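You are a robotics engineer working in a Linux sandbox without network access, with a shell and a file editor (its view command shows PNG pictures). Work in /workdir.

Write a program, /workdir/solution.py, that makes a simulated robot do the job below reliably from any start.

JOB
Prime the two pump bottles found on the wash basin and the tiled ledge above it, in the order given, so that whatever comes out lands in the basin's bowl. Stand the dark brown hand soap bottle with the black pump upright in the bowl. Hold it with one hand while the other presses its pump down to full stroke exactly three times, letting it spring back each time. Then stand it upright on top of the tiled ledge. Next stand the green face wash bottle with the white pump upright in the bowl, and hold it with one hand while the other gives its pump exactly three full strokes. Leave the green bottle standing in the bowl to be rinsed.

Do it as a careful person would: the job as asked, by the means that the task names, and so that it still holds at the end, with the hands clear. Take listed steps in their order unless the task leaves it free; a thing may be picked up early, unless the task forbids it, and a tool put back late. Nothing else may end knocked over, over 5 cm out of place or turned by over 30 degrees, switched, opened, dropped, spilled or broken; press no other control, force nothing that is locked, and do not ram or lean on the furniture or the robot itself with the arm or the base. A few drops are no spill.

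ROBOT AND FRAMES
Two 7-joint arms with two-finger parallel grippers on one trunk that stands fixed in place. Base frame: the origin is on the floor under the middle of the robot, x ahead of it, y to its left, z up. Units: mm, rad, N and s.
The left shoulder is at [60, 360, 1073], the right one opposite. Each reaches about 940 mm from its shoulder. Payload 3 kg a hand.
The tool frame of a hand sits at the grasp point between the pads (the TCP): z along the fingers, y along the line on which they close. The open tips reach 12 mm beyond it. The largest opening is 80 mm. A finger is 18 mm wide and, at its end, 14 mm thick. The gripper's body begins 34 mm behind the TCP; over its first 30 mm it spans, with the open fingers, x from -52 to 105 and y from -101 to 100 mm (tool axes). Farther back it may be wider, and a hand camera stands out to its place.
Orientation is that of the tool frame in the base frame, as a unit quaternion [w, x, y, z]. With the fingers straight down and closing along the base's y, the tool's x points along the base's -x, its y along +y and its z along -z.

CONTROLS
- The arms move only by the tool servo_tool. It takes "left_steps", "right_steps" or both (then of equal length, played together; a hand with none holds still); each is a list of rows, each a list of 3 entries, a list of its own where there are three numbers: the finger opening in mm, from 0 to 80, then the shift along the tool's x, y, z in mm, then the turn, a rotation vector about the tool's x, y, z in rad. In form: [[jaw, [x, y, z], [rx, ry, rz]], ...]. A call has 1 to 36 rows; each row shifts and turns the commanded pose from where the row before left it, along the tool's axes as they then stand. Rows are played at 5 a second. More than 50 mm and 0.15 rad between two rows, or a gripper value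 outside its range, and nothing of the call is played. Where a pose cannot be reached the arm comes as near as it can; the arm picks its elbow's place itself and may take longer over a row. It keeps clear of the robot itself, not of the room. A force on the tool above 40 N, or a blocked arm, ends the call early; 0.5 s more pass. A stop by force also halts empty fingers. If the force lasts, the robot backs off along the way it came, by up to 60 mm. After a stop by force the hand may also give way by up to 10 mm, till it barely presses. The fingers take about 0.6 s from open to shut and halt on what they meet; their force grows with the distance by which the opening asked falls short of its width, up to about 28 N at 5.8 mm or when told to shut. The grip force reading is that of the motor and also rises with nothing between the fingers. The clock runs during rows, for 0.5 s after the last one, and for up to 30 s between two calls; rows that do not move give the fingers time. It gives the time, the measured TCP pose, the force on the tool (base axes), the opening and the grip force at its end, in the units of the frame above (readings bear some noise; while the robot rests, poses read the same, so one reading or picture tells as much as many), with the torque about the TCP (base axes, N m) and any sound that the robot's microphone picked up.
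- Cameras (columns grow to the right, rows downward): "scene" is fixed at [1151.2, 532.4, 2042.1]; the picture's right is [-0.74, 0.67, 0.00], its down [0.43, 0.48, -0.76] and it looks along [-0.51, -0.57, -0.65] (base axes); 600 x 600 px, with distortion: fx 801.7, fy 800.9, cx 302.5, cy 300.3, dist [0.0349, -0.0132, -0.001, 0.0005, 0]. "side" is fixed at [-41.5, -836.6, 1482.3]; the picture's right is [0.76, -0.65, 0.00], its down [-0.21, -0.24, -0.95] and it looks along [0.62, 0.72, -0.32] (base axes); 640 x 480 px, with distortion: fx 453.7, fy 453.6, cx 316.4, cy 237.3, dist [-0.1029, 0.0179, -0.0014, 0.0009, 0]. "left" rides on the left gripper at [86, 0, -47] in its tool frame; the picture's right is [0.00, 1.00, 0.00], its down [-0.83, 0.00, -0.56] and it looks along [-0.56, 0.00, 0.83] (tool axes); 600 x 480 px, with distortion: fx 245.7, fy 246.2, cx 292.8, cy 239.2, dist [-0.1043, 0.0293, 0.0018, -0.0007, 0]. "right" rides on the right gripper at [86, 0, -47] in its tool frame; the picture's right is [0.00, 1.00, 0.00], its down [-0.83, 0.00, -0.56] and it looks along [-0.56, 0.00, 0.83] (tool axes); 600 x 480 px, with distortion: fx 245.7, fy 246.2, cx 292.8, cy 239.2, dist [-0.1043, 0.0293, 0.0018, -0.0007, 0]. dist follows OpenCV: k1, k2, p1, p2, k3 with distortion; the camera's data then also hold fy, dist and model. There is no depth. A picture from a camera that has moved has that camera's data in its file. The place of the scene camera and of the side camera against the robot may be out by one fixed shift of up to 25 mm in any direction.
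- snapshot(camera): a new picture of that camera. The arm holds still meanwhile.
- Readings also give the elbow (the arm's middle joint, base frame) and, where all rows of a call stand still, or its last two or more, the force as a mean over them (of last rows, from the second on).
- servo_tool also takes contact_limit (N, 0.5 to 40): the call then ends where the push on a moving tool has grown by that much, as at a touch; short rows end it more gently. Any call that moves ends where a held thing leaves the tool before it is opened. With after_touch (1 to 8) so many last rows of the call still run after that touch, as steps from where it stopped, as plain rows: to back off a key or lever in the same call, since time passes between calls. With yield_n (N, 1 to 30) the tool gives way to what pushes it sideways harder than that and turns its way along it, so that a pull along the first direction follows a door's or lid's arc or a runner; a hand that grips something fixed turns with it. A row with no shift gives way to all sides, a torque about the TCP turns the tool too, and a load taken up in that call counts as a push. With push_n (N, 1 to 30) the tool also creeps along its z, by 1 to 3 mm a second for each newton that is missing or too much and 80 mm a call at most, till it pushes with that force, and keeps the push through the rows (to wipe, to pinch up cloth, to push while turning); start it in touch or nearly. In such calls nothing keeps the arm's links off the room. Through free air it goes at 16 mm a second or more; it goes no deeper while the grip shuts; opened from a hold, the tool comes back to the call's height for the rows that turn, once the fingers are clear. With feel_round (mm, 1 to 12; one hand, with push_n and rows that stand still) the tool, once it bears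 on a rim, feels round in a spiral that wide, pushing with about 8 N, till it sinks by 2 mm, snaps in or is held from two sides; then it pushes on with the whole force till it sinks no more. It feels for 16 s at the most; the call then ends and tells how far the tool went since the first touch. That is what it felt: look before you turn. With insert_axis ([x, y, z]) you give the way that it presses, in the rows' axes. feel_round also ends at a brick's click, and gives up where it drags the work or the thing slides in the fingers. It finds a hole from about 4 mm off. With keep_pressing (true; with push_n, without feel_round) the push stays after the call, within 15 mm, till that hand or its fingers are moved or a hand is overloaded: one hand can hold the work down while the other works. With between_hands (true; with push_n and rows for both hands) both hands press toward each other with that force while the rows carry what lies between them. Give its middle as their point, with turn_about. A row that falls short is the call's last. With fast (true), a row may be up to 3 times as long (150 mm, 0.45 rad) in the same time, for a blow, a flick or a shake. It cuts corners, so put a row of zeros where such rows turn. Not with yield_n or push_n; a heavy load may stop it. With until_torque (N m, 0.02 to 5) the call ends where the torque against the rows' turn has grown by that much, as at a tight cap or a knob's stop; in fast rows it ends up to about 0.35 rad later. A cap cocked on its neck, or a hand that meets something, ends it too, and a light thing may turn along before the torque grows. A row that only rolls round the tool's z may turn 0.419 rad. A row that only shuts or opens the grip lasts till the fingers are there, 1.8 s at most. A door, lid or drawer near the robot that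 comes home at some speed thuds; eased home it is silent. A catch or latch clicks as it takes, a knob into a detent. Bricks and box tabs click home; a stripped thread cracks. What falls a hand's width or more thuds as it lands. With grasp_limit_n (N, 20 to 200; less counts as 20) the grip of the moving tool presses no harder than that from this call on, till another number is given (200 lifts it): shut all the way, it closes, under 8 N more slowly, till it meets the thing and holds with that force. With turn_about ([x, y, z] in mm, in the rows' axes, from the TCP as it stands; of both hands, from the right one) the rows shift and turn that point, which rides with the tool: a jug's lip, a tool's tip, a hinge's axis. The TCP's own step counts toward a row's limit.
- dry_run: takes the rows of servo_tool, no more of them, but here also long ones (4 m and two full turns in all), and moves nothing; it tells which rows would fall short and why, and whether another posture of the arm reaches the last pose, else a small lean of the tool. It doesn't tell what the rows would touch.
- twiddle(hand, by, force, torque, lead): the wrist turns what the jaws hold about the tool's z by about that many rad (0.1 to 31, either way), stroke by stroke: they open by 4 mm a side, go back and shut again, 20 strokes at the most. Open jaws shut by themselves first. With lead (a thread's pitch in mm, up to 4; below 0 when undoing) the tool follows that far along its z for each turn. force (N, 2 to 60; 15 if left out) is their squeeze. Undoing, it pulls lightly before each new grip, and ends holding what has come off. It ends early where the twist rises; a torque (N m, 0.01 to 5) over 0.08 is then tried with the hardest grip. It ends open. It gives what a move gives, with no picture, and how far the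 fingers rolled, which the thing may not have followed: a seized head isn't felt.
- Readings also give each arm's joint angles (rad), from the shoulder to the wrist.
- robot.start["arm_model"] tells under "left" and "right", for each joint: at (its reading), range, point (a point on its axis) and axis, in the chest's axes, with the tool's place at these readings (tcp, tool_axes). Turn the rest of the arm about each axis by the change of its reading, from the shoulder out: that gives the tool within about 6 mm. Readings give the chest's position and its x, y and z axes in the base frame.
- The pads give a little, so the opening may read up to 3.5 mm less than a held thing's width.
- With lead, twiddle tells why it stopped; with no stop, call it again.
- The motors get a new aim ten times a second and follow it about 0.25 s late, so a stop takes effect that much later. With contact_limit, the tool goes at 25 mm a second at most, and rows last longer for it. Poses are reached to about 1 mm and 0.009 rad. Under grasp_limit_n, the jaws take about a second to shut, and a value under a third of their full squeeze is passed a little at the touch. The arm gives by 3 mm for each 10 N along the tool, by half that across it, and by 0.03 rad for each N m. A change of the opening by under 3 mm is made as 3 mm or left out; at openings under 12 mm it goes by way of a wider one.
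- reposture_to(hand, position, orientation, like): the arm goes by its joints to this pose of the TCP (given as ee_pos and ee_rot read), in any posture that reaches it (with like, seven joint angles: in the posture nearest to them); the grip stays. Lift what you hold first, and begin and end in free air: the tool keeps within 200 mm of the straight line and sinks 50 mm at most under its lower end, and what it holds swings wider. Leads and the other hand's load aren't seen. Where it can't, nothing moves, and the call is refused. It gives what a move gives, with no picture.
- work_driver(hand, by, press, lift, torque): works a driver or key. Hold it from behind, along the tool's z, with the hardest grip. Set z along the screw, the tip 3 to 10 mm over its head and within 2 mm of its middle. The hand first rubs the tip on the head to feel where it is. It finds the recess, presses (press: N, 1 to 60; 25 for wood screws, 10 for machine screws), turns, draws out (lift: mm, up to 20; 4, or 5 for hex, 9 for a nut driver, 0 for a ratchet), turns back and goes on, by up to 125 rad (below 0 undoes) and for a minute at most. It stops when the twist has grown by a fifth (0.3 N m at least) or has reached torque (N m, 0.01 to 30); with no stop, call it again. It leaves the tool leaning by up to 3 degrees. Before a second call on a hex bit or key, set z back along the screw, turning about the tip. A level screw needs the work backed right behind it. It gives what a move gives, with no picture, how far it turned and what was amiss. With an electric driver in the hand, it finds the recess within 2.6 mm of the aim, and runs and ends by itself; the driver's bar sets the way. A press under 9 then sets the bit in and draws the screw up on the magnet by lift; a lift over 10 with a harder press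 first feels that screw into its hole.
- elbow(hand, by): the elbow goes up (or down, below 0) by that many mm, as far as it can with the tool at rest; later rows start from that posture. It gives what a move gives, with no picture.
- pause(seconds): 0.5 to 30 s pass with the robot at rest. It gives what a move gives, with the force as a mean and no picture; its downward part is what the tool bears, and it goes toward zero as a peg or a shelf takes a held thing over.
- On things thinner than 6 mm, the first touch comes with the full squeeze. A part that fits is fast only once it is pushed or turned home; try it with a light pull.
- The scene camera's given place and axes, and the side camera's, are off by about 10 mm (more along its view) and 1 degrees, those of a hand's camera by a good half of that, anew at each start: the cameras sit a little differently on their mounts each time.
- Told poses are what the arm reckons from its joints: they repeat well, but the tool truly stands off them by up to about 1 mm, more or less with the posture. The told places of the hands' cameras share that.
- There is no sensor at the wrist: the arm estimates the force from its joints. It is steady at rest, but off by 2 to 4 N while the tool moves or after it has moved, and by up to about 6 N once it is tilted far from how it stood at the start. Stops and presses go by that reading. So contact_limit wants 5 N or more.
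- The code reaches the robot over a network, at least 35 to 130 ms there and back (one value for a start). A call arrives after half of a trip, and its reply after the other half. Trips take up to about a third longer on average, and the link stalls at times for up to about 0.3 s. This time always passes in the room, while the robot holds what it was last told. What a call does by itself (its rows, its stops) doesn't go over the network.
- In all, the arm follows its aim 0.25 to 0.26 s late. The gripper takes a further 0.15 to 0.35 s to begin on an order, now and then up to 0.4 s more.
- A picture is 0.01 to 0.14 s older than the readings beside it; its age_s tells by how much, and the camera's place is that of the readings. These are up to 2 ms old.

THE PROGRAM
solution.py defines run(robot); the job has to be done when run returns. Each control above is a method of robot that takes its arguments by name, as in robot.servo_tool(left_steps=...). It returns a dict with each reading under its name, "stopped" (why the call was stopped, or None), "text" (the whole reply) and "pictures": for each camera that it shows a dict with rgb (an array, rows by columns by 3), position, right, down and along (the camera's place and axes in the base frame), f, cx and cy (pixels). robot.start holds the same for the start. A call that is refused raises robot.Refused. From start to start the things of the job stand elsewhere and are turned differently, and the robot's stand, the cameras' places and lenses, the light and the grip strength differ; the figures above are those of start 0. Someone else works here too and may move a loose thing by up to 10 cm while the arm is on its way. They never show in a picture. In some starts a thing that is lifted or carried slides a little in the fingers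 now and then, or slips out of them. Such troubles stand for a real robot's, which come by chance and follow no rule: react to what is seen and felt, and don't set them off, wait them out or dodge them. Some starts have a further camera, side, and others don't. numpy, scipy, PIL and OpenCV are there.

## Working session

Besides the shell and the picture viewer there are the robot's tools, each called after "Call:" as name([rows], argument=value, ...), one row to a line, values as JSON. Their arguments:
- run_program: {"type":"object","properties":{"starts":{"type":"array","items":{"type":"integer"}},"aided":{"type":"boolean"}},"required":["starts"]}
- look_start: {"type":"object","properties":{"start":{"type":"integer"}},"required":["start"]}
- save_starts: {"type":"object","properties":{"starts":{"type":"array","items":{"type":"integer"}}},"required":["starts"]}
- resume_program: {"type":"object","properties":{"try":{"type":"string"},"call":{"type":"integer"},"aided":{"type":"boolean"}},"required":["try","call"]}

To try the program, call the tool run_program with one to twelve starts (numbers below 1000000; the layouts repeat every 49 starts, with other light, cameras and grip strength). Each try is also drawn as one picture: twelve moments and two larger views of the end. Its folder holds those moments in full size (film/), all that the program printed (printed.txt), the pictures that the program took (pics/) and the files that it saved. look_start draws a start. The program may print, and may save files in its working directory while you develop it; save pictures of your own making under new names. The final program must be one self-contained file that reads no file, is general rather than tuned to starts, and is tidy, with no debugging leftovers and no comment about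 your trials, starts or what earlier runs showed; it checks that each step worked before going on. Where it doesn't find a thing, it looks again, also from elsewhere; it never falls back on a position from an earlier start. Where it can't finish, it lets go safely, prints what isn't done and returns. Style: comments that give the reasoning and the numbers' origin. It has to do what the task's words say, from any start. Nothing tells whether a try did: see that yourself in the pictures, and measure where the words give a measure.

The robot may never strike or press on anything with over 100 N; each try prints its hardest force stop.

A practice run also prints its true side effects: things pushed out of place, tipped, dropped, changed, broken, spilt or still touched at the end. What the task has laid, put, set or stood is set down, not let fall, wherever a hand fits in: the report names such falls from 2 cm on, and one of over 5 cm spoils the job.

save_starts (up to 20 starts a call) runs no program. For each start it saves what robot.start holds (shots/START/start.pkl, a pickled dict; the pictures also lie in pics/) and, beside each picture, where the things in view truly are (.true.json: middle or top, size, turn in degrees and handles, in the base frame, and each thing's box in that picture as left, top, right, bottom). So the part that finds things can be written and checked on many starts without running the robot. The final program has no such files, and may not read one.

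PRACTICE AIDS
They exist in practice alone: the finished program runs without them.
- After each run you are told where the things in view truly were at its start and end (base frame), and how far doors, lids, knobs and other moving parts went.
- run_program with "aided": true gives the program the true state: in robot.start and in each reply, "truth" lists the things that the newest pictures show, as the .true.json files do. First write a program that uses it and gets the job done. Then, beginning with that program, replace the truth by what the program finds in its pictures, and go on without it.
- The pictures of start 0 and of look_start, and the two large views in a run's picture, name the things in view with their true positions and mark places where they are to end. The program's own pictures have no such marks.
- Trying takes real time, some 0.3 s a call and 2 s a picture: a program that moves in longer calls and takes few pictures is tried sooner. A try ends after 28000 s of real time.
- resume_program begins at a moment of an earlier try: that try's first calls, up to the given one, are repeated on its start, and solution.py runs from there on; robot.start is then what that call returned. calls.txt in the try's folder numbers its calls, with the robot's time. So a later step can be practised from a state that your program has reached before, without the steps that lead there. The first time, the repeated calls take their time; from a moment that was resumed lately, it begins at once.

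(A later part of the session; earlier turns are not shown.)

View /workdir/view/b53.png

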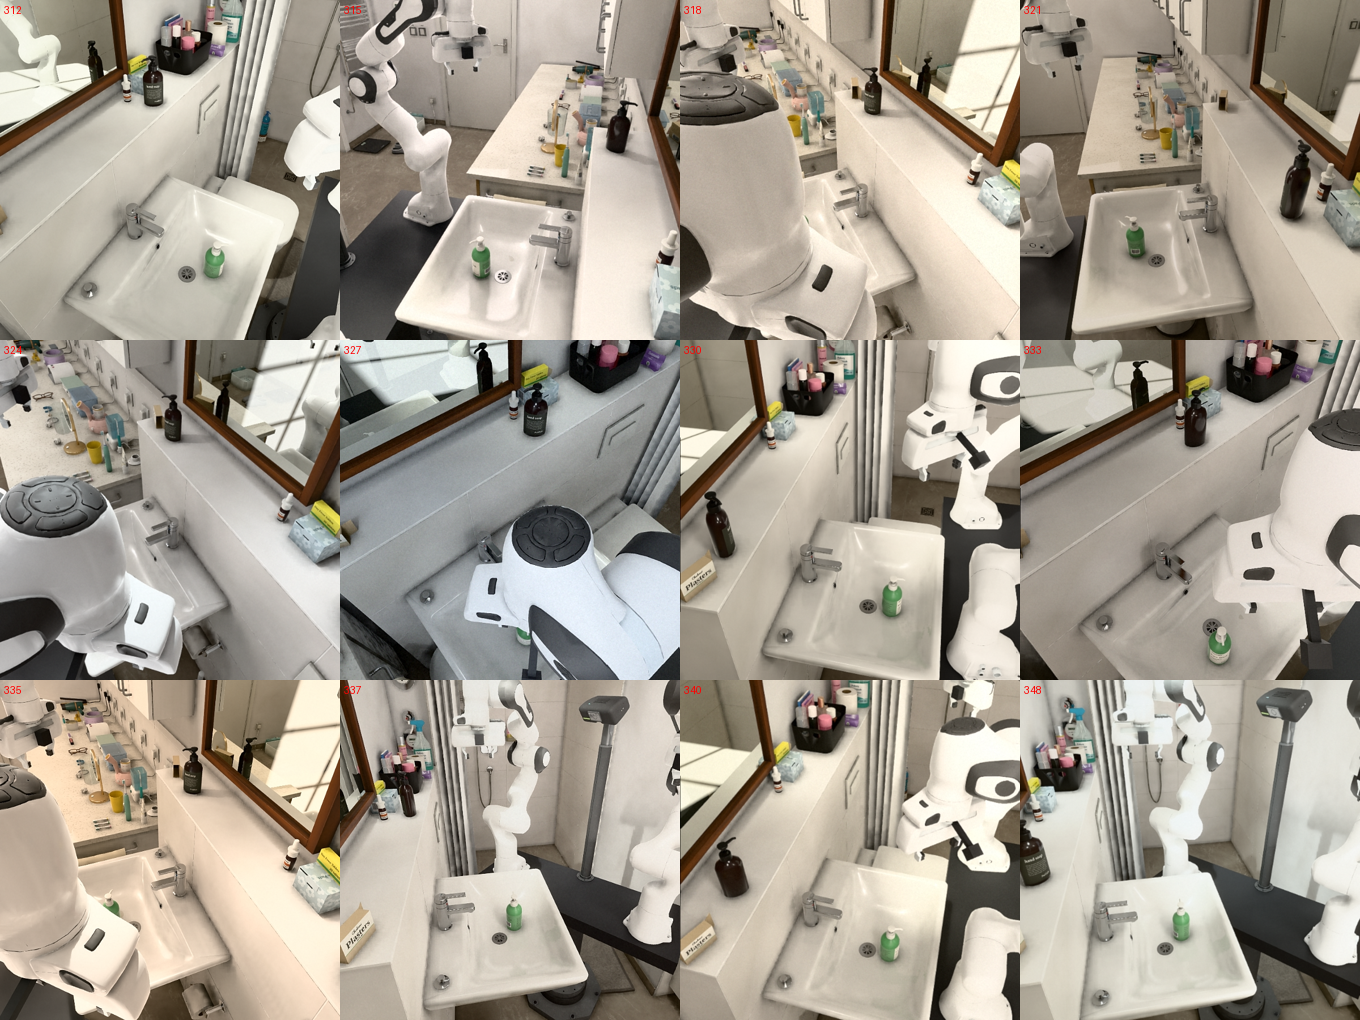

